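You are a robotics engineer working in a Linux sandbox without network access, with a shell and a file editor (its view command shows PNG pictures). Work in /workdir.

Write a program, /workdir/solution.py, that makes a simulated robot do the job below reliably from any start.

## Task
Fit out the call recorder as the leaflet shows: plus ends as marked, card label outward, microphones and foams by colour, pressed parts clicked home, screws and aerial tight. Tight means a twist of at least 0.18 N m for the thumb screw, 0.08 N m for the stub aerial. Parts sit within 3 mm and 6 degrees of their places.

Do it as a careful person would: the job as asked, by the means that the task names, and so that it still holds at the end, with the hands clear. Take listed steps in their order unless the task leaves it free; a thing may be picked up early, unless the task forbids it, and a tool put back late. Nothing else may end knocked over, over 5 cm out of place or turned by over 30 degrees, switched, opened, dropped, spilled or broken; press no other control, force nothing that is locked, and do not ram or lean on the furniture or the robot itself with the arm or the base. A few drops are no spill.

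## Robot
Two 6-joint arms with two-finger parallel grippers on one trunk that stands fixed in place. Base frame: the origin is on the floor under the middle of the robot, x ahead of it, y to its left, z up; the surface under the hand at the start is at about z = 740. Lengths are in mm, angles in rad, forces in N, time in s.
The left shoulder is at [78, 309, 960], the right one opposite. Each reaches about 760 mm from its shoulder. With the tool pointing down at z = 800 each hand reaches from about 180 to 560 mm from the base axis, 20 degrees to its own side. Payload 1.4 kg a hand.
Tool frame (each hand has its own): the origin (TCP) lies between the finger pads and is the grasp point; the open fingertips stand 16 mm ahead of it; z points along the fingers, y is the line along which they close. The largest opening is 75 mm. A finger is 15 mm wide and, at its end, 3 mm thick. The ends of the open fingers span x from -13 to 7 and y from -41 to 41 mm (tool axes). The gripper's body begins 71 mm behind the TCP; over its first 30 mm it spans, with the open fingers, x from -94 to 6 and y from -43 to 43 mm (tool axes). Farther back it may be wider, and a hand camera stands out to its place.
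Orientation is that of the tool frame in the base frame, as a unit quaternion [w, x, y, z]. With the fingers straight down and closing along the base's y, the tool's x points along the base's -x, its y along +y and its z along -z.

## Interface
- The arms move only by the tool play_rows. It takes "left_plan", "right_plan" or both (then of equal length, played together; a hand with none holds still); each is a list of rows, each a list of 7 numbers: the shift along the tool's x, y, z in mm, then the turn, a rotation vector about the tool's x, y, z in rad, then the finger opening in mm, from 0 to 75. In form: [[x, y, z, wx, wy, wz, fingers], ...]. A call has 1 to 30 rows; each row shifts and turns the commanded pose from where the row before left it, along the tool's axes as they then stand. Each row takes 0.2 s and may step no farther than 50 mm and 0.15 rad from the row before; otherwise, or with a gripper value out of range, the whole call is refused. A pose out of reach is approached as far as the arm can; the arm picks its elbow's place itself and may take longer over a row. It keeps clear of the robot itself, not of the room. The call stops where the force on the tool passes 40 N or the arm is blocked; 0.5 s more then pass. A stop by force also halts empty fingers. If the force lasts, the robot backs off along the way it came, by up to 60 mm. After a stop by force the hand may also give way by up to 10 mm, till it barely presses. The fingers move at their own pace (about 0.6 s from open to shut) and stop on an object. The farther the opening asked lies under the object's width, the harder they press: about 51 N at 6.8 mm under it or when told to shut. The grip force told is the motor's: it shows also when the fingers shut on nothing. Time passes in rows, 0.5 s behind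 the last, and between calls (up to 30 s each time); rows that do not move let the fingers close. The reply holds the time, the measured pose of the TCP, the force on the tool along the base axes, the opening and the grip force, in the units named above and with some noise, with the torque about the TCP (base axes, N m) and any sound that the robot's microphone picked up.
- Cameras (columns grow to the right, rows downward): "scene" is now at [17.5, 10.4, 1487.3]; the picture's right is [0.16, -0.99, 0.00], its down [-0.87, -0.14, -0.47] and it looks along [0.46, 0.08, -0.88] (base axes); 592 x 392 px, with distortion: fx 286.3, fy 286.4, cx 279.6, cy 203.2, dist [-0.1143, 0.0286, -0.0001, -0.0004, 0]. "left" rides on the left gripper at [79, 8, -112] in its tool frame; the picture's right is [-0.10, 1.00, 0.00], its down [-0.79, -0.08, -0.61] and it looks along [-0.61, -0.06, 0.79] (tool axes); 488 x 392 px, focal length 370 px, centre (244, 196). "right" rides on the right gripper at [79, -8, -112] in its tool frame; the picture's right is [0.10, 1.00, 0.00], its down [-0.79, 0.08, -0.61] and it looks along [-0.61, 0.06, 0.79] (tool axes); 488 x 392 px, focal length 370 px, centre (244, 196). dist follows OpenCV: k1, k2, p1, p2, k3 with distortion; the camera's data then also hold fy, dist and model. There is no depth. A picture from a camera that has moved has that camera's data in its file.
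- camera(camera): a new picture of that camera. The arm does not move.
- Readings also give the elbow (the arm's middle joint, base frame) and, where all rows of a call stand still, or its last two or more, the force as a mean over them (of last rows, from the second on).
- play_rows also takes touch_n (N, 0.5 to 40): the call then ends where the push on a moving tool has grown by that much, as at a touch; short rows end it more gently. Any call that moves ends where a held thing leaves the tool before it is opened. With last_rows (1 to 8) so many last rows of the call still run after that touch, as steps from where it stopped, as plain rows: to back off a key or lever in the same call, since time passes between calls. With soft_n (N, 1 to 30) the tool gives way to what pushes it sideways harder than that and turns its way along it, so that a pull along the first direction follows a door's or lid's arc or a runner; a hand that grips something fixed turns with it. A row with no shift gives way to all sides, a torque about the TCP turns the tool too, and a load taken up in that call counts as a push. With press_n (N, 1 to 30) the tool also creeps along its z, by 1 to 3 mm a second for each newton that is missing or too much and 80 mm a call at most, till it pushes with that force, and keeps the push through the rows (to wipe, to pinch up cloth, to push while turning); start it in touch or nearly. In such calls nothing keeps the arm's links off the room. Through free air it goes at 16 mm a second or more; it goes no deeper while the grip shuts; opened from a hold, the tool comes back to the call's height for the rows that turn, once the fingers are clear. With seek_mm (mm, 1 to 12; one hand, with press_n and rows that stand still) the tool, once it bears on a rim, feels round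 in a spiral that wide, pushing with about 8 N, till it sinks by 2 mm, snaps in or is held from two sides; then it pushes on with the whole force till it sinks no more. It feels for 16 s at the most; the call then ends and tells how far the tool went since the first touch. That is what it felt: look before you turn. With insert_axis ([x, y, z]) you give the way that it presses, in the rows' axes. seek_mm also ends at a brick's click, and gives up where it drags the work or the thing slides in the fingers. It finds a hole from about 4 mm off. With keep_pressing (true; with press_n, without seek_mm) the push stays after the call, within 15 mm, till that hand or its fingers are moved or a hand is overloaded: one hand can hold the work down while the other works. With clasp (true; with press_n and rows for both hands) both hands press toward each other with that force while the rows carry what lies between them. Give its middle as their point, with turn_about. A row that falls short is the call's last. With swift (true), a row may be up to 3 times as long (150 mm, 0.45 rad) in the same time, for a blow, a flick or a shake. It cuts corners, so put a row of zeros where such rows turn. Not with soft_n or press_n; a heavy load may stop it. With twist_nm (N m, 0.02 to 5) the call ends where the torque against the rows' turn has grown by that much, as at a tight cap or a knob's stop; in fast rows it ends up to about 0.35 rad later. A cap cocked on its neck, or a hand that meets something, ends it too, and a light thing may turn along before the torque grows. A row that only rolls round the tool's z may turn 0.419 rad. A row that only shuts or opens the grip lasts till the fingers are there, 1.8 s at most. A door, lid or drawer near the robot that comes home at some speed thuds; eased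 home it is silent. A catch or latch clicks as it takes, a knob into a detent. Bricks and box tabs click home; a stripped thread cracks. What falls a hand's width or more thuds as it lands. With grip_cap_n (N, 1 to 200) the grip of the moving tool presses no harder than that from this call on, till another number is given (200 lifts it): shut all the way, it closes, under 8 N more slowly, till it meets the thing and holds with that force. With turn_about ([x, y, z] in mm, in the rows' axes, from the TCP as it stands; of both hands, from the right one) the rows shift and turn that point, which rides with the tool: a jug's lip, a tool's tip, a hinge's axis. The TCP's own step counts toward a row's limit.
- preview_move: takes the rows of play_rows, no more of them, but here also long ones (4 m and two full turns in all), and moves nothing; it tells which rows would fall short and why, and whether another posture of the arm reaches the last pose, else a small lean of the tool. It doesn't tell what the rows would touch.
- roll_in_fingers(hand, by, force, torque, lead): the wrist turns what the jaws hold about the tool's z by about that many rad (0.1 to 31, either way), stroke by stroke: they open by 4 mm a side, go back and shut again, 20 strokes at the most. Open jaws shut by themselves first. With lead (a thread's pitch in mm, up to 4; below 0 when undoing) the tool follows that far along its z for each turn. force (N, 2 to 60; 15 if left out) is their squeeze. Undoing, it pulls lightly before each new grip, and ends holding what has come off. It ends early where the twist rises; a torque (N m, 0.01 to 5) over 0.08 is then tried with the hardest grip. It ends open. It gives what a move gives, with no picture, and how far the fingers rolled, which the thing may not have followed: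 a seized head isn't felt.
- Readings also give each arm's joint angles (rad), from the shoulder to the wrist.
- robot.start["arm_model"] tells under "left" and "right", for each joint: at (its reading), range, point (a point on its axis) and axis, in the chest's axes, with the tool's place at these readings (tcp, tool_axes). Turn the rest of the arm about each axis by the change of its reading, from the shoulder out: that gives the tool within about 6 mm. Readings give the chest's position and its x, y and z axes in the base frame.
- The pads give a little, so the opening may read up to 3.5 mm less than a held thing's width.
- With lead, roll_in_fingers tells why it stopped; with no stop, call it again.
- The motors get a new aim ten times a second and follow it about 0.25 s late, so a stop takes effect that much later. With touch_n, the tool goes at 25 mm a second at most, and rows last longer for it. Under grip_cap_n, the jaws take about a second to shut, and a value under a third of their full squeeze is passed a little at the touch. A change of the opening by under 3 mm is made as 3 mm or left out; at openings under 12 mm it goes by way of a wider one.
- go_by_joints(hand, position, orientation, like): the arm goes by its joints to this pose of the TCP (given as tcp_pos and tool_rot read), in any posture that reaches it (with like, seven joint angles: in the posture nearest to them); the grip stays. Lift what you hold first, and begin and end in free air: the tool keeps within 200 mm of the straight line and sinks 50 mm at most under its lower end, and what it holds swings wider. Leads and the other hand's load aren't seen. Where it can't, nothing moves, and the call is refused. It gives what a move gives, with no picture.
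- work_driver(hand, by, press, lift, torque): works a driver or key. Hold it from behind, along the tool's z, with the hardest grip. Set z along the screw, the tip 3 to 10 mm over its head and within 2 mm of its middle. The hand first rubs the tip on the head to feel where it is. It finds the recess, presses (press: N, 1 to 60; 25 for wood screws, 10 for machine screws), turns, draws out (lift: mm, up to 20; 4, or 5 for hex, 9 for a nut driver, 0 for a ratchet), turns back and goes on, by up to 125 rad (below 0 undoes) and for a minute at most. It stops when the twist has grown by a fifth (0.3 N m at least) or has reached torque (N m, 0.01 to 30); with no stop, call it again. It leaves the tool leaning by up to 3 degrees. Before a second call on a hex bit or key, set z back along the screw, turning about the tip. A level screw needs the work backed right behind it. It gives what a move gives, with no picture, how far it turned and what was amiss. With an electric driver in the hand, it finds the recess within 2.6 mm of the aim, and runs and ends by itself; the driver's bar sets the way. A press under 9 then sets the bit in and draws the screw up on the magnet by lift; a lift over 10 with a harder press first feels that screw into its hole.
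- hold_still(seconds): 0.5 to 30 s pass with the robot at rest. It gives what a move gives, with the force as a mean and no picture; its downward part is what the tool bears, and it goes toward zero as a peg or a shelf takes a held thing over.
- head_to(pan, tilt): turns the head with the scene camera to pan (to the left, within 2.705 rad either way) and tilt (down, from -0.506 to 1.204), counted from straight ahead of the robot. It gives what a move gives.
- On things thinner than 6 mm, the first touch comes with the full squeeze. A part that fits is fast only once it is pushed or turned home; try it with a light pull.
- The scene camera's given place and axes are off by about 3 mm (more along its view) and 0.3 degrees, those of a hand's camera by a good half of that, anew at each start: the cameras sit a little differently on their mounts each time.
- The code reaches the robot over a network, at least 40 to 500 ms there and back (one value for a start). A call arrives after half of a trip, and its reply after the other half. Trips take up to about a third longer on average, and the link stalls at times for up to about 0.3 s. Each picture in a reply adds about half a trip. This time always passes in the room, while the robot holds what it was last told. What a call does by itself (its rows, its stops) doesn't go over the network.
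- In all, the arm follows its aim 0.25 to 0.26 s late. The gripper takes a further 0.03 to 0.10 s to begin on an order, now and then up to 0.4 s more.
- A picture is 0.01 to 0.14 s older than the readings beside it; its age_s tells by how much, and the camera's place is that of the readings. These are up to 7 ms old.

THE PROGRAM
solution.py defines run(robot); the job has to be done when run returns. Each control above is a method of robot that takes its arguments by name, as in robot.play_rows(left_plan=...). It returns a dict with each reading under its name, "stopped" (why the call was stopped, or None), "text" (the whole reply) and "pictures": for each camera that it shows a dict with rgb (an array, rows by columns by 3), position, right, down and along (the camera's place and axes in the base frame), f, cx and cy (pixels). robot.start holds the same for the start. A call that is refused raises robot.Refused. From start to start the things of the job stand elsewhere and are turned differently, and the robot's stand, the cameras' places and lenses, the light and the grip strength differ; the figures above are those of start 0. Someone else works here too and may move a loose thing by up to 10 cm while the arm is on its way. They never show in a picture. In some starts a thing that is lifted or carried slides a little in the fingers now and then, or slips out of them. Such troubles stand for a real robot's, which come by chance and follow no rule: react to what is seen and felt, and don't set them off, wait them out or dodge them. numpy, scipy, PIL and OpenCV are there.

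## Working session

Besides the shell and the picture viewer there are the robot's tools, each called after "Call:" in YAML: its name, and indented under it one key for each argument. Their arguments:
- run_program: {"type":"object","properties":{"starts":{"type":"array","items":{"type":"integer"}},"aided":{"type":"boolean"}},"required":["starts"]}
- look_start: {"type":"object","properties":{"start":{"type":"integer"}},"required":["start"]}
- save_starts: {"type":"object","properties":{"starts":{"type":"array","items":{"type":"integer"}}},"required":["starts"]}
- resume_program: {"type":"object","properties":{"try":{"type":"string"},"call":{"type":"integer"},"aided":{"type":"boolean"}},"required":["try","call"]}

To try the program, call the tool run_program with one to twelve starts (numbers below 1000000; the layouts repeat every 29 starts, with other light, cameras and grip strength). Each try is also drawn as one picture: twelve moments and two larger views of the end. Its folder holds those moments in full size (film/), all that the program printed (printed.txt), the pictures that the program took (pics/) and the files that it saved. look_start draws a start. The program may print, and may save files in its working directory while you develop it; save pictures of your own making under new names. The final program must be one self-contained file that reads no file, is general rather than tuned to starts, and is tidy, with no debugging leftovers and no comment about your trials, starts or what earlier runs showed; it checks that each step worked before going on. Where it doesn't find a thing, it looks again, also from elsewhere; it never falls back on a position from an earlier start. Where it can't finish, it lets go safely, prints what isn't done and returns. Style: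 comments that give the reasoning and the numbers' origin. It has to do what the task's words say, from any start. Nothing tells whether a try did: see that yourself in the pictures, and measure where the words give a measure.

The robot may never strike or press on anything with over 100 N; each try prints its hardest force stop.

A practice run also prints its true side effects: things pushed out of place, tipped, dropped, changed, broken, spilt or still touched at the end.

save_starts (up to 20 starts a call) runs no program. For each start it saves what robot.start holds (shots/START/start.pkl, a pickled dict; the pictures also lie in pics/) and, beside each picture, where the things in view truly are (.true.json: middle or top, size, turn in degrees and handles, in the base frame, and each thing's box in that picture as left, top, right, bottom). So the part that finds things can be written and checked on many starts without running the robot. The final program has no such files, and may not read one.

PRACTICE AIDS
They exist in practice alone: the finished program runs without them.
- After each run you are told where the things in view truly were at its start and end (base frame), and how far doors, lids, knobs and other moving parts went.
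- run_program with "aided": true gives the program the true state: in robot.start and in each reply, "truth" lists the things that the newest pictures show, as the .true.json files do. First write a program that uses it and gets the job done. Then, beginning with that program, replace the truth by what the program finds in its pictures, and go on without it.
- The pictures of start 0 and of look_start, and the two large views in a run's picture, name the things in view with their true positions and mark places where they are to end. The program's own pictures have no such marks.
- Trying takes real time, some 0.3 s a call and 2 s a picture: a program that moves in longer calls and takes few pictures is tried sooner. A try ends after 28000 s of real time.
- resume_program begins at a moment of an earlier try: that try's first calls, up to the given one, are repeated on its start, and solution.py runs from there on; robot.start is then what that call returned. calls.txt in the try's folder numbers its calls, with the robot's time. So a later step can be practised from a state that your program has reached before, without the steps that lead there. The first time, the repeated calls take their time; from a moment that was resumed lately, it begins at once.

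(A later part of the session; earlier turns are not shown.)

```bash
cd /workdir && cat dev/p4_arm.py
```

```text
from p3_vision import *

# --------------------------------------------------------------------- arm
# Joint angles q are counted from the posture with the upper arm upright and
# the tool straight down; the lengths are those of robot.start["arm_model"].
HALF = np.pi / 2
LOW = np.array([-2.58, -1.536, 0.035 - HALF, -1.536 - HALF, -1.536, -2.059])
HIGH = np.array([2.58, 2.059, 3.054 - HALF, 1.536 - HALF, 1.536, 2.059])
LINKS = [(Z, (0, 0, 0)), (Y, (20, 0, 0)), (Y, (0, 0, 264)), (Y, (245, 0, 60)), (X, (0, 0, -74)), (Z, (0, 0, 0))]
DOWN = turn(np.pi * Y)
FLANGE = DOWN @ shift(44, 0, 166.3)
FOREARM, BEND = np.hypot(245, 60), np.arctan2(245, 60)
# The hand cameras' mean places on the tool; each start's own is measured.
MOUNT = {"left": shift(78.55, 8.07, -110.89) @ turn((-0.4940, -0.5450, 1.6024)),
         "right": shift(79.19, -7.81, -111.47) @ turn((-0.5327, -0.4831, 1.4159))}
# Measured on the joints: stiffness in N mm / rad, the lag behind the command
# that friction causes, and half the play between motor and link, in rad.
STIFF = np.array([80, 80, 80, 10, 10, 10]) * 1e3
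DRAG = np.array([5.5, 21, 13, 12, 10, 9]) * 1e-3
PLAY = np.array([3, 0, 0, 0, 1.5, 1.5]) * 1e-3
# What a fit of joint offsets and the foot's place leaves over, in mm and rad.
STRAY = np.repeat([0.6, 0.003], 3)


def chain(q):
    """The six joints' frames and the tool's, seen from the arm's foot."""
    frames, T = [], np.eye(4)
    for (axis, offset), angle in zip(LINKS, q):
        step = turn(axis * angle)
        step[:3, 3] = offset
        T = T @ step
        frames.append(T)
    return frames + [T @ FLANGE]


def angles(T):
    """The inverse of chain() with the elbow up; None out of reach."""
    wrist = T[:3, 3] - T[:3, :3] @ (44, 0, 166.3)
    swing = np.arctan2(wrist[1], wrist[0])
    M = (turn(-swing * Z) @ T @ DOWN)[:3, :3]
    pitch = np.arctan2(M[0, 2], M[2, 2])
    x, z = np.hypot(*wrist[:2]) - 20 + 74 * np.sin(pitch), wrist[2] + 74 * np.cos(pitch)
    cos = (x * x + z * z - 264 ** 2 - FOREARM ** 2) / (2 * 264 * FOREARM)
    if abs(cos) > 1:
        return None
    elbow = np.arccos(cos)
    shoulder = np.arctan2(x, z) - np.arctan2(FOREARM * np.sin(elbow), 264 + FOREARM * cos)
    return np.array([swing, shoulder, elbow - BEND, pitch - shoulder - elbow + BEND,
                     np.arcsin(min(max(-M[1, 2], -1), 1)), np.arctan2(M[1, 0], M[1, 1])])


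def slack(q):
    """How far a posture is from the joints' ends and from the stretched elbow."""
    return float(min((q - LOW).min(), (HIGH - q).min(), q[2] + BEND - 0.15))


def jacobian(frames, point):
    """Shift of a point, and the turn, for each joint (base axes)."""
    axes = np.array([F[:3, :3] @ axis for F, (axis, _) in zip(frames, LINKS)])
    return np.vstack([np.cross(axes, point - np.array([F[:3, 3] for F in frames[:6]])).T, axes.T])


def finger_balls():
    """Balls (x, y, z, radius) that fill the finger on the +y side when shut."""
    balls = []
    for z in (14.8, 10, 5, 0, -6, -13, -21, -30, -40, -50, -60):
        far, inner, outer = (np.interp(z, SECTIONS[:, 0], SECTIONS[:, k]) for k in (1, 2, 3))
        r = (outer - inner) / 2
        balls += [(x, inner + r, z, r) for x in np.linspace(far + r, 6.4 - r, int((6.4 - far) / (4 + r)) + 1)]
    return np.array(balls)


FINGER = finger_balls()
PALM = np.array([(x, y, -86, 15) for x in (-79, -56, -33, -9) for y in (-29, -10, 10, 29)]
                + [(x, y, z, 4) for x in (-90, 2) for y in np.linspace(-40, 40, 7) for z in (-75, -97)]
                + [(-44, 0, z, 34) for z in (-115, -140, -166)]
                + [(x, 0, -124, 10) for x in range(-5, 80, 14)]       # the camera's stalk
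                + [(86, 0, -122, 26)], float)                         # the camera, on either hand


def hand_balls(opening):
    finger = FINGER + (0, opening / 2, 0, 0)
    return np.vstack([finger, finger * (1, -1, 1, 1), PALM])


def moved(T, balls):
    return np.c_[apply(T, balls[:, :3]), balls[:, 3]]


def read_pose(reply, name):
    T = shift(reply[name + "_tcp_pos"])
    T[:3, :3] = Rotation.from_quat(np.roll(reply[name + "_tool_rot"], -1)).as_matrix()
    return T


def camera_pose(picture):
    return frame(picture["right"], picture["along"], picture["position"])


class Obstacles:
    """Boxes and cylinders, as (pose, half sizes, is round), and the table."""

    def __init__(self, solids, balls=None):
        self.poses = np.array([s[0] for s in solids]).reshape(-1, 4, 4)
        self.half = np.array([s[1] for s in solids], float).reshape(-1, 3)
        self.round = np.array([s[2] for s in solids], bool)
        self.span = np.einsum("kij,kj->ki", np.abs(self.poses[:, :3, :3]), self.half)
        self.balls = balls      # the other arm

    def distances(self, balls, far=30.0, table=True):
        """Each ball's distance from the nearest obstacle, `far` at most."""
        p, r = balls[:, :3], balls[:, 3]
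        out = np.minimum(p[:, 2] - TABLE, far + r) if table else far + r
        close = (np.abs(p[:, None] - self.poses[:, :3, 3]) < self.span + (r + far)[:, None, None]).all(-1)
        i, k = np.nonzero(close)
        local = np.abs(np.einsum("ni,nij->nj", p[i] - self.poses[k, :3, 3], self.poses[k, :3, :3]))
        local[:, 0] = np.where(self.round[k], np.hypot(local[:, 0], local[:, 1]), local[:, 0])
        local[self.round[k], 1] = -1e3
        d = local - self.half[k]
        np.minimum.at(out, i, np.sqrt((np.maximum(d, 0) ** 2).sum(1)) + np.minimum(d.max(1, initial=-1e3), 0))
        if self.balls is not None:
            # The robot keeps its arms apart by itself; 20 mm more spares it that.
            big = np.flatnonzero(r > 12)
            apart = np.linalg.norm(p[big, None] - self.balls[:, :3], axis=-1) - self.balls[:, 3]
            out[big] = np.minimum(out[big], apart.min(1) - 20)
        return out - r

    def clearance(self, balls, **options):
        return float(self.distances(balls, **options).min())


class Belief:
    """A Kalman filter over the errors of arms, cameras and things. Each look
    ties a thing to a camera, and so mends both by what is least sure."""

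    def __init__(self):
        self.cov, self.nodes = np.zeros((0, 0)), []

    def add(self, node, spread):
        node.slot = slice(len(self.cov), len(self.cov) + len(spread))
        self.cov = np.pad(self.cov, (0, len(spread)))
        self.nodes.append(node)
        self.reset(node.slot, spread)

    def reset(self, slot, spread):
        self.cov[slot] = self.cov[:, slot] = 0
        self.loosen(slot, spread)

    def loosen(self, slot, spread):
        self.cov[slot, slot] += np.diag(np.square(spread))

    def update(self, A, S, x, C):
        """A maps the errors to a motion of covariance S, which was found to be x with covariance C."""
        K = self.cov @ A.T @ np.linalg.inv(S)
        self.cov -= K @ (S - C) @ K.T
        self.cov = (self.cov + self.cov.T) / 2
        for node in self.nodes:
            node.correct(K[node.slot] @ x)


class Body:
    """A thing or the head's camera. It lies at `local` on its parent: the
    base (None), another thing or a hand."""

    def __init__(self, belief, name, kind=None):
        self.belief, self.name, self.kind = belief, name, kind
        self.parent, self.local = None, np.eye(4)
        self.known = self.sure = self.fitted = False        # sure: a hand's camera has seen it there
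        self.unseen = None      # which spots of the table are still to be searched for it
        belief.add(self, np.zeros(6))

    @property
    def base(self):
        return np.eye(4) if self.parent is None else self.parent.pose

    @property
    def pose(self):
        return self.base @ self.local

    @property
    def centre(self):
        return apply(self.pose, self.kind.middle if self.kind else np.zeros(3))

    def rides(self, other):
        return self.parent is other or (isinstance(self.parent, Body) and self.parent.rides(other))

    def put(self, pose, spread, parent=None):
        """Sets the pose, with its scatter in the parent's axes."""
        self.parent, self.known = parent, True
        self.local = inv(self.base) @ pose
        self.belief.reset(self.slot, spread)

    def motion(self, point):
        """How each error of the filter moves a point of this body."""
        A = np.zeros((6, len(self.belief.cov))) if self.parent is None else self.parent.motion(point)
        A[:, self.slot] = lever(self.base, self.centre, point)
        return A

    def correct(self, x):
        self.local = about(apply(self.local, self.kind.middle if self.kind else np.zeros(3)), x) @ self.local


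class Arm:
    """One arm. All poses are true ones: the readings' errors (an offset on each
    joint, a misplaced foot and a stray rest at the tool) are measured by eye."""

    def __init__(self, robot, belief, name):
        self.robot, self.belief, self.name = robot, belief, name
        self.side = 1 if name == "left" else -1
        self.stand = shift(60, 300 * self.side, 960)
        self.error = np.zeros(18)
        belief.add(self, np.r_[[0.015, 0.015, 0.015, 0.035, 0.035, 0.04], [5] * 3, [0.01] * 3, STRAY])
        self.correct(self.error)
        self.mount, self.told_mount = MOUNT[name], None
        self.q = np.zeros(6)
        self.heard = ""
        self.load, self.load_at = 0.0, np.zeros(3)      # a held thing's weight in N, and where on the tool
        self.take(robot.start)
        self.grip = min(self.width, 75)
        self.aim = self.motors.copy()           # the commanded joint angles

    def correct(self, x):
        self.error = self.error + x
        self.foot, self.stray = self.stand @ nudge(self.error[6:12]), nudge(self.error[12:])

    def motion(self, point):
        frames, A = self.frames(self.q), np.zeros((6, len(self.belief.cov)))
        A[:, self.slot] = np.hstack([jacobian(frames, point), lever(self.foot, self.foot[:3, 3], point),
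                                     lever(frames[-1], frames[-1][:3, 3], point)])
        return A

    def take(self, reply):
        s, a = self.side, np.radians(np.degrees(reply[self.name + "_joint angles"]).round(1))
        self.weigh(np.array([-s * a[0], a[1], a[3] - HALF, a[4] - HALF, s * (a[5] - HALF), s * a[6]]),
                   read_pose(reply, self.name))
        self.width = reply[self.name + "_grip_width"]
        self.reply = reply

    def weigh(self, q, read):
        """The angles come in steps of 0.1 degrees (0.6 mrad of error), the tool's
        place to 0.1 mm and its turn to 0.8 mrad; all are weighed together."""
        frames = [self.stand @ F for F in chain(q)]
        T = frames[-1]
        J, noise = jacobian(frames, T[:3, 3]), np.diag((np.repeat([0.1, 8e-4], 3) / 6e-4) ** 2)
        self.motors = q + J.T @ np.linalg.solve(J @ J.T + noise, np.r_[(read - T)[:3, 3], rotvec(read @ inv(T))])
        q = np.clip(self.q, self.motors - PLAY, self.motors + PLAY)
        # The stray error belongs to a posture, so it fades as the arm moves on.
        keep, part = np.exp(-norm(q - self.q) / 0.7), slice(self.slot.stop - 6, self.slot.stop)
        self.belief.cov[part] *= keep
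        self.belief.cov[:, part] *= keep
        self.belief.loosen(part, STRAY * np.sqrt(1 - keep ** 2))
        self.correct(np.r_[np.zeros(12), (keep - 1) * self.error[12:]])
        self.q = q

    def frames(self, q):
        frames = [self.foot @ F for F in chain(q + self.error[:6])]
        return frames[:6] + [frames[6] @ self.stray]

    @property
    def pose(self):
        return self.frames(self.q)[-1]

    @property
    def told(self):
        """The tool's pose as the robot itself reckons it."""
        return self.stand @ chain(self.motors)[-1]

    def solve(self, T, margin=0.07):
        """The readings that put the tool at T, if it can go there."""
        q = angles(inv(self.foot) @ T @ inv(self.stray))
        if q is None or slack(q) < margin or slack(q - self.error[:6]) < margin:
            return None
        return q - self.error[:6]

    def balls(self, q, hand):
        """The arm as balls, given those that ride on the tool."""
        frames = self.frames(q)
        shoulder, elbow, wrist, bend = (frames[k][:3, 3] for k in (1, 2, 3, 4))
        along = np.linspace(0.2, 1, 5)[:, None]
        links = np.vstack([shoulder + (elbow - shoulder) * along, elbow + (wrist - elbow) * along,
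                           bend + 40 * frames[3][:3, 0]])
        return np.vstack([moved(frames[-1], hand), np.c_[links, np.full(len(links), 46)]])

    def play(self, aims, **options):
        """Sends commanded joint angles as rows, cut to the rows' limits."""
        rows, last = [], self.aim
        T = chain(last)[-1]
        for aim in aims:
            # A command beyond the joints' ends would be cut short, and the count of rows lost.
            aim = np.clip(aim, np.maximum(LOW + 0.01, [-9, -9, 0.1 - BEND, -9, -9, -9]), HIGH - 0.01)
            n = int(np.abs(aim - last).max() / 0.12) + 1
            while True:
                poses = [chain(last + (aim - last) * k / n)[-1] for k in range(1, n + 1)]
                steps = [gap(A, B) for A, B in zip([T] + poses, poses)]
                if all(norm(s[:3]) < 48 and norm(s[3:]) < 0.145 for s in steps):
                    break
                n += 1
            rows += [[*map(float, s), float(self.grip)] for s in steps]
            last, T = aim, poses[-1]
        self.aim = last.copy()
        for k in range(0, len(rows), 30):
            self.take(self.robot.play_rows(**{self.name + "_plan": rows[k:k + 30]}, **options))
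            self.heard += self.reply["text"]
            if self.reply["stopped"]:
                self.aim = self.motors.copy()
                return False
        return True

    def resync(self):
        """Rows are relative, so after a stop the command is set anew, in free air."""
        T = self.told
        self.aim = self.motors.copy()
        self.take(self.robot.go_by_joints(hand=self.name, position=T[:3, 3].tolist(),
                                          orientation=np.roll(Rotation.from_matrix(T[:3, :3]).as_quat(), 1).tolist()))

    def sag(self, q):
        """What the command must lead by for the joints to bear the load."""
        frames = self.frames(q)
        return jacobian(frames, apply(frames[-1], self.load_at))[2] * self.load / STIFF if self.load else np.zeros(6)

    def follow(self, path, rest=2, **options):
        """Goes along joint angles, leading each joint by its friction."""
        aims, last = [], self.q
        lead = np.clip(self.aim - self.q - self.sag(self.q), -DRAG - PLAY, DRAG + PLAY)
        for q in path:
            lead = np.where(np.abs(q - last) > 1e-3, np.sign(q - last) * (DRAG + PLAY), lead)
            aims.append(q + lead + self.sag(q))
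            last = q
        return self.play(aims + aims[-1:] * rest, **options)

    def eased(self, joints, share):
        """The command with these joints nearer the middle of their friction, so that they stay put."""
        aim, idle = self.aim.copy(), self.motors + self.sag(self.q)
        aim[joints] = (idle + share * (aim - idle))[joints]
        return aim

    def trim(self, tip, error, within, tries=8):
        """Removes error() = (x, y in mm, yaw in rad) at the tool's point `tip` with the
        wrist alone. Its joints stick and slip, so each one's lag is learnt as it goes."""
        lag = {(j, s): s * DRAG[j] for j in (3, 4, 5) for s in (-1, 1)}
        for k in range(tries + 1):
            miss = error()
            if norm(miss[:2]) < within[0] and abs(miss[2]) < within[1]:
                return True
            if k == tries or norm(miss[:2]) > 12:
                return False
            frames = self.frames(self.q)
            J = jacobian(frames, apply(frames[-1], tip))[[0, 1, 5], 3:]
            n = 3 if abs(miss[2]) > 0.8 * within[1] else 2
            step = np.linalg.solve(J[:n, :n].T @ J[:n, :n] + np.eye(n) * 1e-4, J[:n, :n].T @ miss[:n])
            ways = {3 + i: int(np.sign(d)) for i, d in enumerate(step) if i == 2 or abs(d) * norm(J[:2, i]) > within[0] / 2}
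            aim, before, sag = self.eased([0, 1, 2], 1.0 if k else 0.5), self.motors, self.sag(self.q)
            for j, s in ways.items():
                aim[j] = self.q[j] + step[j - 3] + s * PLAY[j] + lag[j, s] + sag[j]
            if not self.play([aim, aim]):
                return False
            for j, s in ways.items():
                lag[j, s] = (aim - self.motors - sag)[j] + s * 1e-3 * (abs(self.motors[j] - before[j]) < 1.2e-3)

    def arc(self, tip):
        """Where the point `tip` goes for each mm that the shoulder alone lowers it."""
        frames = self.frames(self.q)
        way = jacobian(frames, apply(frames[-1], tip))[:3, 1]
        return way / -way[2], 1 / -way[2]

    def dip(self, tip, depth):
        """Lowers the hand by the shoulder alone, which keeps the other joints where they were trimmed."""
        aim = self.eased([3, 4, 5], 0.3)
        aim[1] = self.motors[1] + self.sag(self.q)[1] + DRAG[1] + depth * self.arc(tip)[1]
        return self.play([aim] * 3)

    def bear(self, tip, q, forces, **options):
        """Stays at the angles q and pushes down at `tip` with each force in turn. Every joint
        gets just the lead that its share of the force needs, so nothing is shoved sideways."""
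        frames = self.frames(q)
        share = -jacobian(frames, apply(frames[-1], tip))[2] / STIFF
        return self.play([q + share * (f - self.load) + np.clip(share * f, -DRAG, DRAG) * [0, 1, 1, 0, 0, 0]
                          for f in forces], **options)

    def line(self, T, step=15.0, start=None):
        """Joint angles along the straight way to T; None if it leaves the reach."""
        start = self.pose if start is None else start
        way = gap(start, T)
        n = int(max(norm(way[:3]) / step, norm(way[3:]) / 0.08)) + 1
        path = [self.solve(start @ nudge(way * k / n), 0.02) for k in range(1, n + 1)]
        return None if any(q is None for q in path) else path

    def set_grip(self, opening, **options):
        self.grip = opening
        return self.play([self.aim], **options)
```

```bash
cd /workdir && cat dev/p5_world.py dev/hx.py dev/ov.py
```

```text
from p4_arm import *

# ------------------------------------------------------------------- world
HEAD_TILT = 1.03        # with it the head's camera sees the table from edge to edge
RESTING = np.array([1, 1, 0.02, 0.001, 0.001, 0.012])       # scatter of a thing on a level top, for each mm sideways


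def log(*a):  # DEV
    pass  # DEV


class World:
    """What the robot believes of the room, and how it looks at it."""

    def __init__(self, robot):
        self.robot, self.belief = robot, Belief()
        self.arms = [Arm(robot, self.belief, name) for name in ("left", "right")]
        self.head = Body(self.belief, "head")
        self.told_head = camera_pose(robot.start["pictures"]["scene"])
        self.head.put(self.told_head, np.repeat([3.5, 0.005], 3))
        self.table = self.spots = None      # its outline, and points all over it
        self.gains = {}
        self.things = []
        # They are looked for in this order: large and plain things first.
        self.case, self.lid = self.add("case", CASE), self.add("lid", LID)
        self.board, self.block = self.add("board", BOARD), self.add("block", BLOCK)
        self.leaflet = self.add("leaflet", LEAFLET)
        self.foams = {c: self.add(c + " foam", kind) for c, kind in FOAMS.items()}
        self.microphones = {c: self.add(c + " microphone", kind) for c, kind in MICROPHONES.items()}
        self.cells = [self.add(f"cell {k + 1}", CELL) for k in range(4)]
        self.aerial = self.add("aerial", AERIAL)
        self.screws = [self.add(f"screw {k + 1}", SCREW) for k in range(2)]
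        self.card, self.drier = self.add("card", CARD), self.add("drier", DRIER)
        for arm in self.arms:
            picture = robot.start["pictures"][arm.name]
            arm.told_mount = inv(arm.told) @ camera_pose(picture)
            self.measure_mount(arm, picture)

    def add(self, name, kind):
        self.things.append(Body(self.belief, name, kind))
        return self.things[-1]

    def known(self, but=()):
        return [b for b in self.things if b.known and b not in but]

    def items(self, but=()):
        return [(b.kind.mesh, b.pose) for b in self.known(but)]

    def other(self, arm):
        return self.arms[arm is self.arms[0]]

    def held(self, arm):
        return next((b for b in self.things if b.parent is arm), None)

    def inside(self, points):
        """How far points lie inside the table's edge."""
        inward = unit(np.roll(self.table, -1, 0) - self.table) @ [[0, 1], [-1, 0]]
        return (points[..., :2] @ inward.T - (self.table * inward).sum(1)).min(-1)

    def ground(self, points, but=()):
        """The height of the top that lies under each point."""
        points = np.atleast_2d(points)
        z = np.full(len(points), TABLE)
        for b in self.known(but):
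            for pose, half, _ in b.kind.solids if b.kind.big and b is not self.leaflet else ():
                if half[0] > 100 and half[1] > 15:
                    T = b.pose @ pose
                    over = (np.abs(apply(inv(T), points)[:, :2]) < half[:2]).all(1)
                    z[over] = np.maximum(z[over], T[2, 3] + half[2])
        return z

    # ---------------------------------------------------------- pictures
    def measure_mount(self, arm, picture):
        """Finds the camera's place on the hand from the fingers' outlines. It
        differs from the mean by about 1 mm, 2 mm along the view, and 2 mrad."""
        rgb = picture["rgb"].astype(np.float32)
        rgb *= PAINTS[MAT] / np.percentile(rgb.reshape(-1, 3), 70, axis=0).astype(np.float32)
        view = View(rgb, picture["f"], (picture["cx"] - 0.5, picture["cy"] - 0.5), MOUNT[arm.name])
        items = [(FINGERS[s], shift(0, s * arm.width / 2, 0)) for s in (-1, 1)] + [(BODY, np.eye(4))]
        prior, x = np.diag(np.array([1, 1, 2.2, 0.0025, 0.0025, 0.0025]) ** -2.0), np.zeros(6)
        for reach, blur in ((12, 6), (8, 3), (6, 2), (4, 1.4), (3, 1), (3, 0.8)):
            view.pose, H, g = MOUNT[arm.name] @ nudge(x), prior.copy(), prior @ x
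            for k in (0, 1):
                outline, local = Outline(view, items, k, most=300), inv(view.pose) @ items[k][1]
                outline.search(reach)
                now = outline.offsets(local)
                miss, weight = outline.match(now, blur)
                weight *= (np.linalg.norm(outline.step, axis=1) > 50) / (1 + blur ** 2)
                J = np.array([(outline.offsets(inv(nudge(d)) @ local) - now) / d.sum() for d in STEPS]).T
                H, g = H + J.T @ (J * weight[:, None]), g + J.T @ (weight * miss)
            x -= np.linalg.solve(H, g)
        arm.mount = MOUNT[arm.name] @ nudge(x)

    def look(self, carrier):
        """A new picture from an arm or the head, taken at rest."""
        name = "scene" if carrier is self.head else carrier.name
        for _ in range(3):
            picture = self.robot.camera(camera=name)["pictures"][name]
            if carrier is self.head:
                break
            log("still?", gap(carrier.told @ carrier.told_mount, camera_pose(picture)) * (1, 1, 1, 1e3, 1e3, 1e3))  # DEV
            if norm(gap(carrier.told @ carrier.told_mount, camera_pose(picture))[:3]) < 0.8:
                break
            carrier.take(self.robot.hold_still(seconds=0.6))
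        return self.view(carrier, picture)

    def view(self, carrier, picture):
        rgb, f = picture["rgb"].astype(np.float32), picture["f"]
        centre = np.array([picture["cx"], picture["cy"]]) - 0.5
        blind = np.zeros(rgb.shape[:2], np.uint8)
        if picture.get("dist") is not None:
            K = np.array([[f, 0, centre[0]], [0, picture["fy"], centre[1]], [0, 0, 1]])
            centre = centre + 30        # room for the corners, which the lens draws in
            maps = cv2.initUndistortRectifyMap(K, np.array(picture["dist"], float), None, np.array(
                [[f, 0, centre[0]], [0, f, centre[1]], [0, 0, 1]]), (rgb.shape[1] + 60, rgb.shape[0] + 60), cv2.CV_32FC1)
            rgb = np.maximum(cv2.remap(rgb, *maps, cv2.INTER_CUBIC, borderMode=cv2.BORDER_REPLICATE), 0)
            blind = cv2.remap(blind, *maps, cv2.INTER_NEAREST, borderValue=1)
        if carrier is self.head:
            told = camera_pose(picture)
            self.head.local, self.told_head = self.head.local @ inv(self.told_head) @ told, told
        view = View(rgb, f, centre, None)
        view.carrier, view.blind = carrier, blind
        self.aim_view(view)
        for arm in self.arms:
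            if arm is carrier:
                view.robot = [(FINGERS[s], inv(arm.mount) @ shift(0, s * arm.width / 2, 0)) for s in (-1, 1)]
                view.robot.append((BODY, inv(arm.mount)))
            else:
                balls = moved(inv(view.pose), arm.balls(arm.q, hand_balls(arm.width)))
                for ball in balls[balls[:, 2] > 40]:
                    u, v = np.clip(view.pixels(ball[:3]), -9999, 9999).astype(int)
                    cv2.circle(blind, (int(u), int(v)), int((1.25 * ball[3] + 8) * f / ball[2]) + 1, 1, -1)
        self.balance(view)
        return view

    def aim_view(self, view):
        view.pose = self.head.pose if view.carrier is self.head else view.carrier.pose @ view.carrier.mount

    def balance(self, view):
        """Scales the colours so that the bare table looks like MAT, and marks where the table is."""
        h, w = view.blind.shape
        spots = view.at_height(np.stack(np.meshgrid(np.arange(w), np.arange(h)), -1), TABLE)[..., :2]
        if self.table is None:
            bare = (np.abs(spots - (500, 0)) < (230, 520)).all(-1)      # within the arms' reach there is table
        else:
            bare = view.table = self.inside(spots) > 0
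        bare = bare & (view.blind == 0) & (Drawing(view, self.items()).owner == -1)
        if bare.sum() > 8000 or view.carrier not in self.gains:
            values = view.raw[bare if bare.sum() > 500 else view.blind == 0]
            level = values.sum(1)
            low, high = np.percentile(level, (40, 85))          # shadows and strays are left out
            self.gains[view.carrier] = PAINTS[MAT] / np.median(values[(level >= low) & (level <= high)], 0)
        view.develop(self.gains[view.carrier])
        if self.table is None:
            like = (misfit(cv2.blur(view.rgb, (3, 3)), MAT) < 0.8) & (view.blind == 0)
            like &= (np.abs(spots - (550, 0)) < (420, 720)).all(-1)
            like = cv2.morphologyEx(like.astype(np.uint8), cv2.MORPH_OPEN, np.ones((7, 7), np.uint8))
            _, labels, stats, _ = cv2.connectedComponentsWithStats(like)
            corners = cv2.boxPoints(cv2.minAreaRect(spots[labels == 1 + stats[1:, 4].argmax()].astype(np.float32)))
            self.table = cv2.convexHull(corners)[:, 0].astype(float)
            spots = np.mgrid[150:850:50, -700:701:50, TABLE:TABLE + 1].reshape(3, -1).T
            self.spots = spots[self.inside(spots) > 10]
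            self.spots[:, 2] += 15
            self.balance(view)

    # ----------------------------------------------------------- measuring
    def doubt(self, view, body):
        """How the filter's errors move a body against a camera, and the covariance
        of that motion with what one look may be off by: some tenths of a pixel
        in an outline mislead most along the line of sight."""
        centre = body.centre
        A = body.motion(centre) - view.carrier.motion(centre)
        ray = centre - view.pose[:3, 3]
        pixel_size = norm(ray) / view.f
        noise = np.diag(np.repeat([0.3 * pixel_size, (0.35 if body.kind.big else 0.7) * pixel_size / body.kind.size], 3) ** 2)
        noise[:3, :3] += np.outer(ray, ray) * ((0.6 if body.kind.big else 0.7) * pixel_size / body.kind.size) ** 2
        return A, A @ self.belief.cov @ A.T + noise

    def sight(self, view, body, moved_by=0.0, enough=0.33):
        """Measures a body in a view; it may have slid by `moved_by` mm. Returns
        the share of its outline that was found, or 0 if that wasn't enough."""
        self.aim_view(view)
        group = [body] + [b for b in self.known() if b.rides(body)]
        moving, others = [(b.kind.mesh, b.pose) for b in group], self.items(group)
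        kept, best = self.belief.cov, None
        for slid in (0.0, moved_by) if moved_by else (0.0,):
            self.belief.cov = kept.copy()
            self.belief.loosen(body.slot, self.freedom(body) * slid)
            A, S = self.doubt(view, body)
            found = fit(view, moving, others, body.centre, S)
            if found and found[1] >= enough:
                x, support, H = found
                strain = x @ np.linalg.solve(S, x)
                # The nearer explanation stands unless it is strained or fits clearly worse.
                score = support - 0.004 * strain - 0.06 * (slid > 0)
                if best is None or score > best[0]:
                    best = score, support, self.belief.cov, (A, S, x, np.linalg.inv(np.linalg.inv(S) + H))
                if support > 0.72 and strain < 15:
                    break
        self.belief.cov = kept if best is None else best[2]
        if best is not None:
            self.belief.update(*best[3])
            self.aim_view(view)
        return 0.0 if best is None else best[1]

    def shares(self, view):
        """How much of each known thing a view should show, 0 to 1; nothing of small things far off."""
        self.aim_view(view)
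        things, owner, out = self.known(), Drawing(view, self.items()).owner, {}
        for body in things:
            local = apply(inv(view.pose) @ body.pose, body.kind.dots[0])
            uv = view.pixels(local)
            own = [k for k, b in enumerate(things) if b is body or b.rides(body)]
            out[body] = np.mean(((uv > 2) & (uv < view.size - 3)).all(1) & (local[:, 2] < (700 if body.kind.big else 480))
                                & (local[:, 2] > 40) & np.isin(pixel(owner, uv), own) & (pixel(view.blind, uv) == 0))
        return out

    def review(self, view):
        """Measures all that a hand's view should show, and searches it for what is missing."""
        shares = self.shares(view)
        for body in self.known([self.leaflet]):
            if shares[body] > (0.25 if body.kind.big else 0.55) and not (body.fitted and not body.kind.big):
                if self.sight(view, body, 3 if body.sure else 6, 0.4 if body.kind.big else 0.33):
                    body.sure = True
                elif shares[body] > (0.6 if body.kind.big else 0.7) and not (body.fitted or isinstance(body.parent, Arm)):
                    self.lose(body)
        for body in self.search(view, [b for b in self.things if not b.known and not b.kind.big]):
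            if self.shares(view)[body] > 0.55:
                body.known = body.sure = bool(self.sight(view, body, 3))
        local = apply(inv(view.pose), self.spots)
        uv, drawing = view.pixels(local), Drawing(view, self.items())
        seen = (((uv > 25) & (uv < view.size - 25)).all(1) & (local[:, 2] > 0) & (local[:, 2] < 480)
                & (pixel(drawing.near, uv) * (local[:, 2] - 25) < 1) & (pixel(view.blind, uv) == 0))
        for body in self.things:
            body.unseen = body.unseen & ~seen

    def lose(self, body):
        """A thing isn't where it was thought to be; it may be anywhere."""
        log("lost", body.name)
        if body.sure or body.unseen is None:
            body.unseen = np.ones(len(self.spots), bool)
        body.local, body.parent = body.pose, None
        body.known = body.sure = False

    def freedom(self, body, held=False):
        """How a body may shift and turn, in its parent's axes, for each mm that it slides."""
        if held or isinstance(body.parent, Arm):
            return np.array([1, 0.05, 1, 0.003, 0.04, 0.01])        # flat pads hold it in their plane
        if body is self.leaflet:
            return np.array([2, 2, 0.5, 0.001, 0.004, 0.01])        # its stand isn't known exactly
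        if body.kind.big:
            return RESTING * (1, 1, 1, 0.1, 0.1, 0.6)
        return np.array([1, 1, 0.15, 0.01, 0.01, 0.035])

    # ----------------------------------------------------------- searching
    def candidates(self, clues, body):
        """The likeliest ways for a body to rest in a view: [(score, mean, pose), ...]."""
        view, kind = clues.view, body.kind
        maps = clues.maps(kind)
        radius = kind.size * view.f / max(view.pose[2, 3] - TABLE, 60) * 0.85
        heat = cv2.GaussianBlur(np.maximum(maps[0].max(0), 0), (0, 0), 0.3 * radius)
        v, u = np.nonzero((heat >= cv2.dilate(heat, np.ones((5, 5), np.uint8))) & (heat > 0.04))
        seeds = np.c_[u, v][np.argsort(-heat[v, u])]
        seeds = seeds[:5 if kind.big else 16]
        spread = square(9) * 0.65 * radius
        uv, seed = (seeds[:, None] + spread).reshape(-1, 2), np.repeat(np.arange(len(seeds)), len(spread))
        levels = [TABLE] if kind.big else np.unique(np.r_[TABLE, self.ground(view.at_height(uv, TABLE + 25), [body]).round(1)])
        found = {}
        for r, (tilt, height) in enumerate(kind.rests if len(uv) else ()):
            centres = np.vstack([view.at_height(uv, z + height) for z in levels])
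            z = centres[:, 2] - height
            fits = kind.big | (np.abs(self.ground(centres, [body]) - z) < 0.2)
            if height < kind.length / 2 - 1 and not tilt:
                fits &= z > TABLE + 25          # sunk into a hole, which only the block and the case have
            centres, owner = centres[fits], np.tile(seed, len(levels))[fits]
            if body is self.leaflet:
                yaws = [0.0]                    # it faces the robot
            else:
                yaws = np.arange(0, 2 * np.pi / max(kind.turns, 1), np.pi / 8) if tilt or kind.turns else [0.0]
            for yaw in yaws if len(centres) else ():
                total = clues.weigh(kind, maps, turn(yaw * Z) @ turn(tilt * Y), centres, 2)[0]
                for s in np.unique(owner):
                    k = np.where(owner == s, total, -np.inf).argmax()
                    key = (s, r, len(yaws) > 1 and int(yaw / np.pi * 2 + 0.01))
                    if key not in found or total[k] > found[key][0]:
                        found[key] = total[k], centres[k], yaw, tilt
        out = []
        for _, centre, yaw, tilt in sorted(found.values(), key=lambda f: -f[0])[:8]:
            for step in (1, 0.6, 0.35, 0.2, 0.1):
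                centres = centre + np.c_[square(5) * kind.size * 0.2 * step, np.zeros(25)]
                tries = [(clues.weigh(kind, maps, turn(a * Z) @ turn(tilt * Y), centres), a)
                         for a in (yaw + step * np.array([0, -0.25, 0.25]) if tilt or kind.turns else [yaw])]
                (total, mean, _), yaw = max(tries, key=lambda t: t[0][0].max())
                centre = centres[total.argmax()]
            # Where it is a close call, a thing that can stand is taken to stand.
            out.append((total.max() * (1 if tilt else 1.1), mean[total.argmax()], shift(centre) @ turn(yaw * Z) @ turn(tilt * Y) @ shift(-kind.middle)))
        return sorted(out, key=lambda c: -c[0])

    def search(self, view, bodies):
        """Looks for unknown bodies anywhere in a view. Parts resemble each other,
        so whichever explains most takes its place first. Returns those found."""
        if not bodies:
            return []
        self.aim_view(view)
        clues, found = Clues(view, self.items(), 1 if view.carrier is self.head else 4), []
        queue = [[np.inf, None, b] for b in bodies]
        while queue:
            # Large things come first and in their order, as the others lie on and behind them.
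            entry = queue[0] if queue[0][2].kind.big else max(queue, key=lambda e: e[0])
            _, pose, body = entry
            if pose is None:
                score, mean, pose = (self.candidates(clues, body) or [(0, 0, None)])[0]
                for e in queue:
                    if e[2].kind is body.kind:
                        e[:2] = score, pose
                if mean < (0.5 if body.kind.big else 0.12):
                    queue = [e for e in queue if e[2].kind is not body.kind]
                continue
            queue = [[score, None, b] for score, _, b in queue if b is not body]
            self.anchor(view, body, pose)
            if body.kind.big:
                self.sight(view, body, enough=0.25)
            clues.explain(self.items(), view.window(body.kind.mesh, body.pose, 6))
            found.append(body)
        return found

    def anchor(self, view, body, pose):
        """Puts a body where a view shows it; sideways it shares that camera's errors."""
        body.put(pose, np.zeros(6))
        A = view.carrier.motion(body.centre) * np.array([1, 1, 0, 0, 0, 1])[:, None]
        cov = self.belief.cov
        cov[body.slot] = A @ cov
        cov[:, body.slot] = cov @ A.T
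        self.belief.loosen(body.slot, self.freedom(body) * (2 + 0.005 * norm(body.centre - view.pose[:3, 3])))
"""dev harness: logging, overlays, recording"""
import pickle,sys,os,time,traceback
import p8_job
from p8_job import *
from tw import draw,truth_of,NAMES
np.set_printoptions(precision=2,suppress=True,linewidth=200)
class Rec:
    def __init__(s,robot): s.r=robot;s.start=robot.start;s.Refused=robot.Refused;s.n=0;s.t=robot.start.get('t',0);s.truth=robot.start.get('truth');s.calls=[];s.pic=None
    def __getattr__(s,name):
        def f(**k):
            out=getattr(s.r,name)(**k);s.n+=1;s.t=out.get('t',s.t)
            if out.get('truth'): s.truth=out['truth']
            if name=='camera': s.pic=out['pictures'][k['camera']]
            txt=out.get('text','')
            for line in txt.split('\n'):
                if any(w in line.lower() for w in('sound','heard','click','thud','stopped','crack')) and 'stopped: None' not in line: log('   >>',line[:300])
            return out
        return f
G={}
def log(*a):
    R=G['R'];a=list(a)
    for k,x in enumerate(a):
        if isinstance(x,View):
            os.makedirs('ov',exist_ok=True);name=f'ov/{R.n:04d}.jpg';a[k]=name
            cv2.imwrite(name,draw(G['w'],x,2)[:,:,::-1],[cv2.IMWRITE_JPEG_QUALITY,85])
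            w=G['w'];pickle.dump(dict(raw=x.raw.astype(np.uint8),gain=w.gains[x.carrier],f=x.f,centre=x.centre,pose=x.pose,cam=x.carrier.name,widths=[m.width for m in w.arms],mounts=[m.mount for m in w.arms],things={b.name:b.pose for b in w.known()},truth=R.truth),open(name[:-3]+'pkl','wb'))
    print(f'[{R.n} {R.t:.0f}]',*a,flush=True)
def attach(robot,cls):
    R=G['R']=Rec(robot)
    for m in list(sys.modules.values()):
        if getattr(m,'__name__','').startswith('p') and getattr(m,'__file__','') and '/workdir/dev' in m.__file__ and hasattr(m,'log'): m.log=log;m.errs=errs;m.truth_line=truth_line
    h=cls(R);G['w']=h.world;return h
def errs(w,bodies=None):
    T=G['R'].truth or []
    return ' '.join(f"{b.name}:{(b.centre-t['centre']).round(1)}" for b in bodies or w.known() for t in [truth_of(b,T)] if t)
def truth_line(b):
    t=truth_of(b,G['R'].truth or [])
    return t and f"{t['centre']} yaw {t['yaw']} tilt {t['tilt']}"
"""usage: ov.py run n1,n2,.. [cols] [scale] [crop x0,y0,x1,y1 in 2x px]"""
import sys,cv2,glob
from sheet import sheet
run=glob.glob('/workdir/runs/'+sys.argv[1]+'*')[0];ims=[]
for n in sys.argv[2].split(','):
    im=cv2.imread(f'{run}/ov/{int(n):04d}.jpg')[:,:,::-1].copy()
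    if len(sys.argv)>5: a,b,c,d=map(int,sys.argv[5].split(','));im=im[b:d,a:c].copy()
    cv2.putText(im,n,(4,22),0,.8,(255,255,255),2);ims.append(im)
sheet(ims,'/workdir/tmp/a.png',int(sys.argv[3]) if len(sys.argv)>3 else 3,float(sys.argv[4]) if len(sys.argv)>4 else .6)
```

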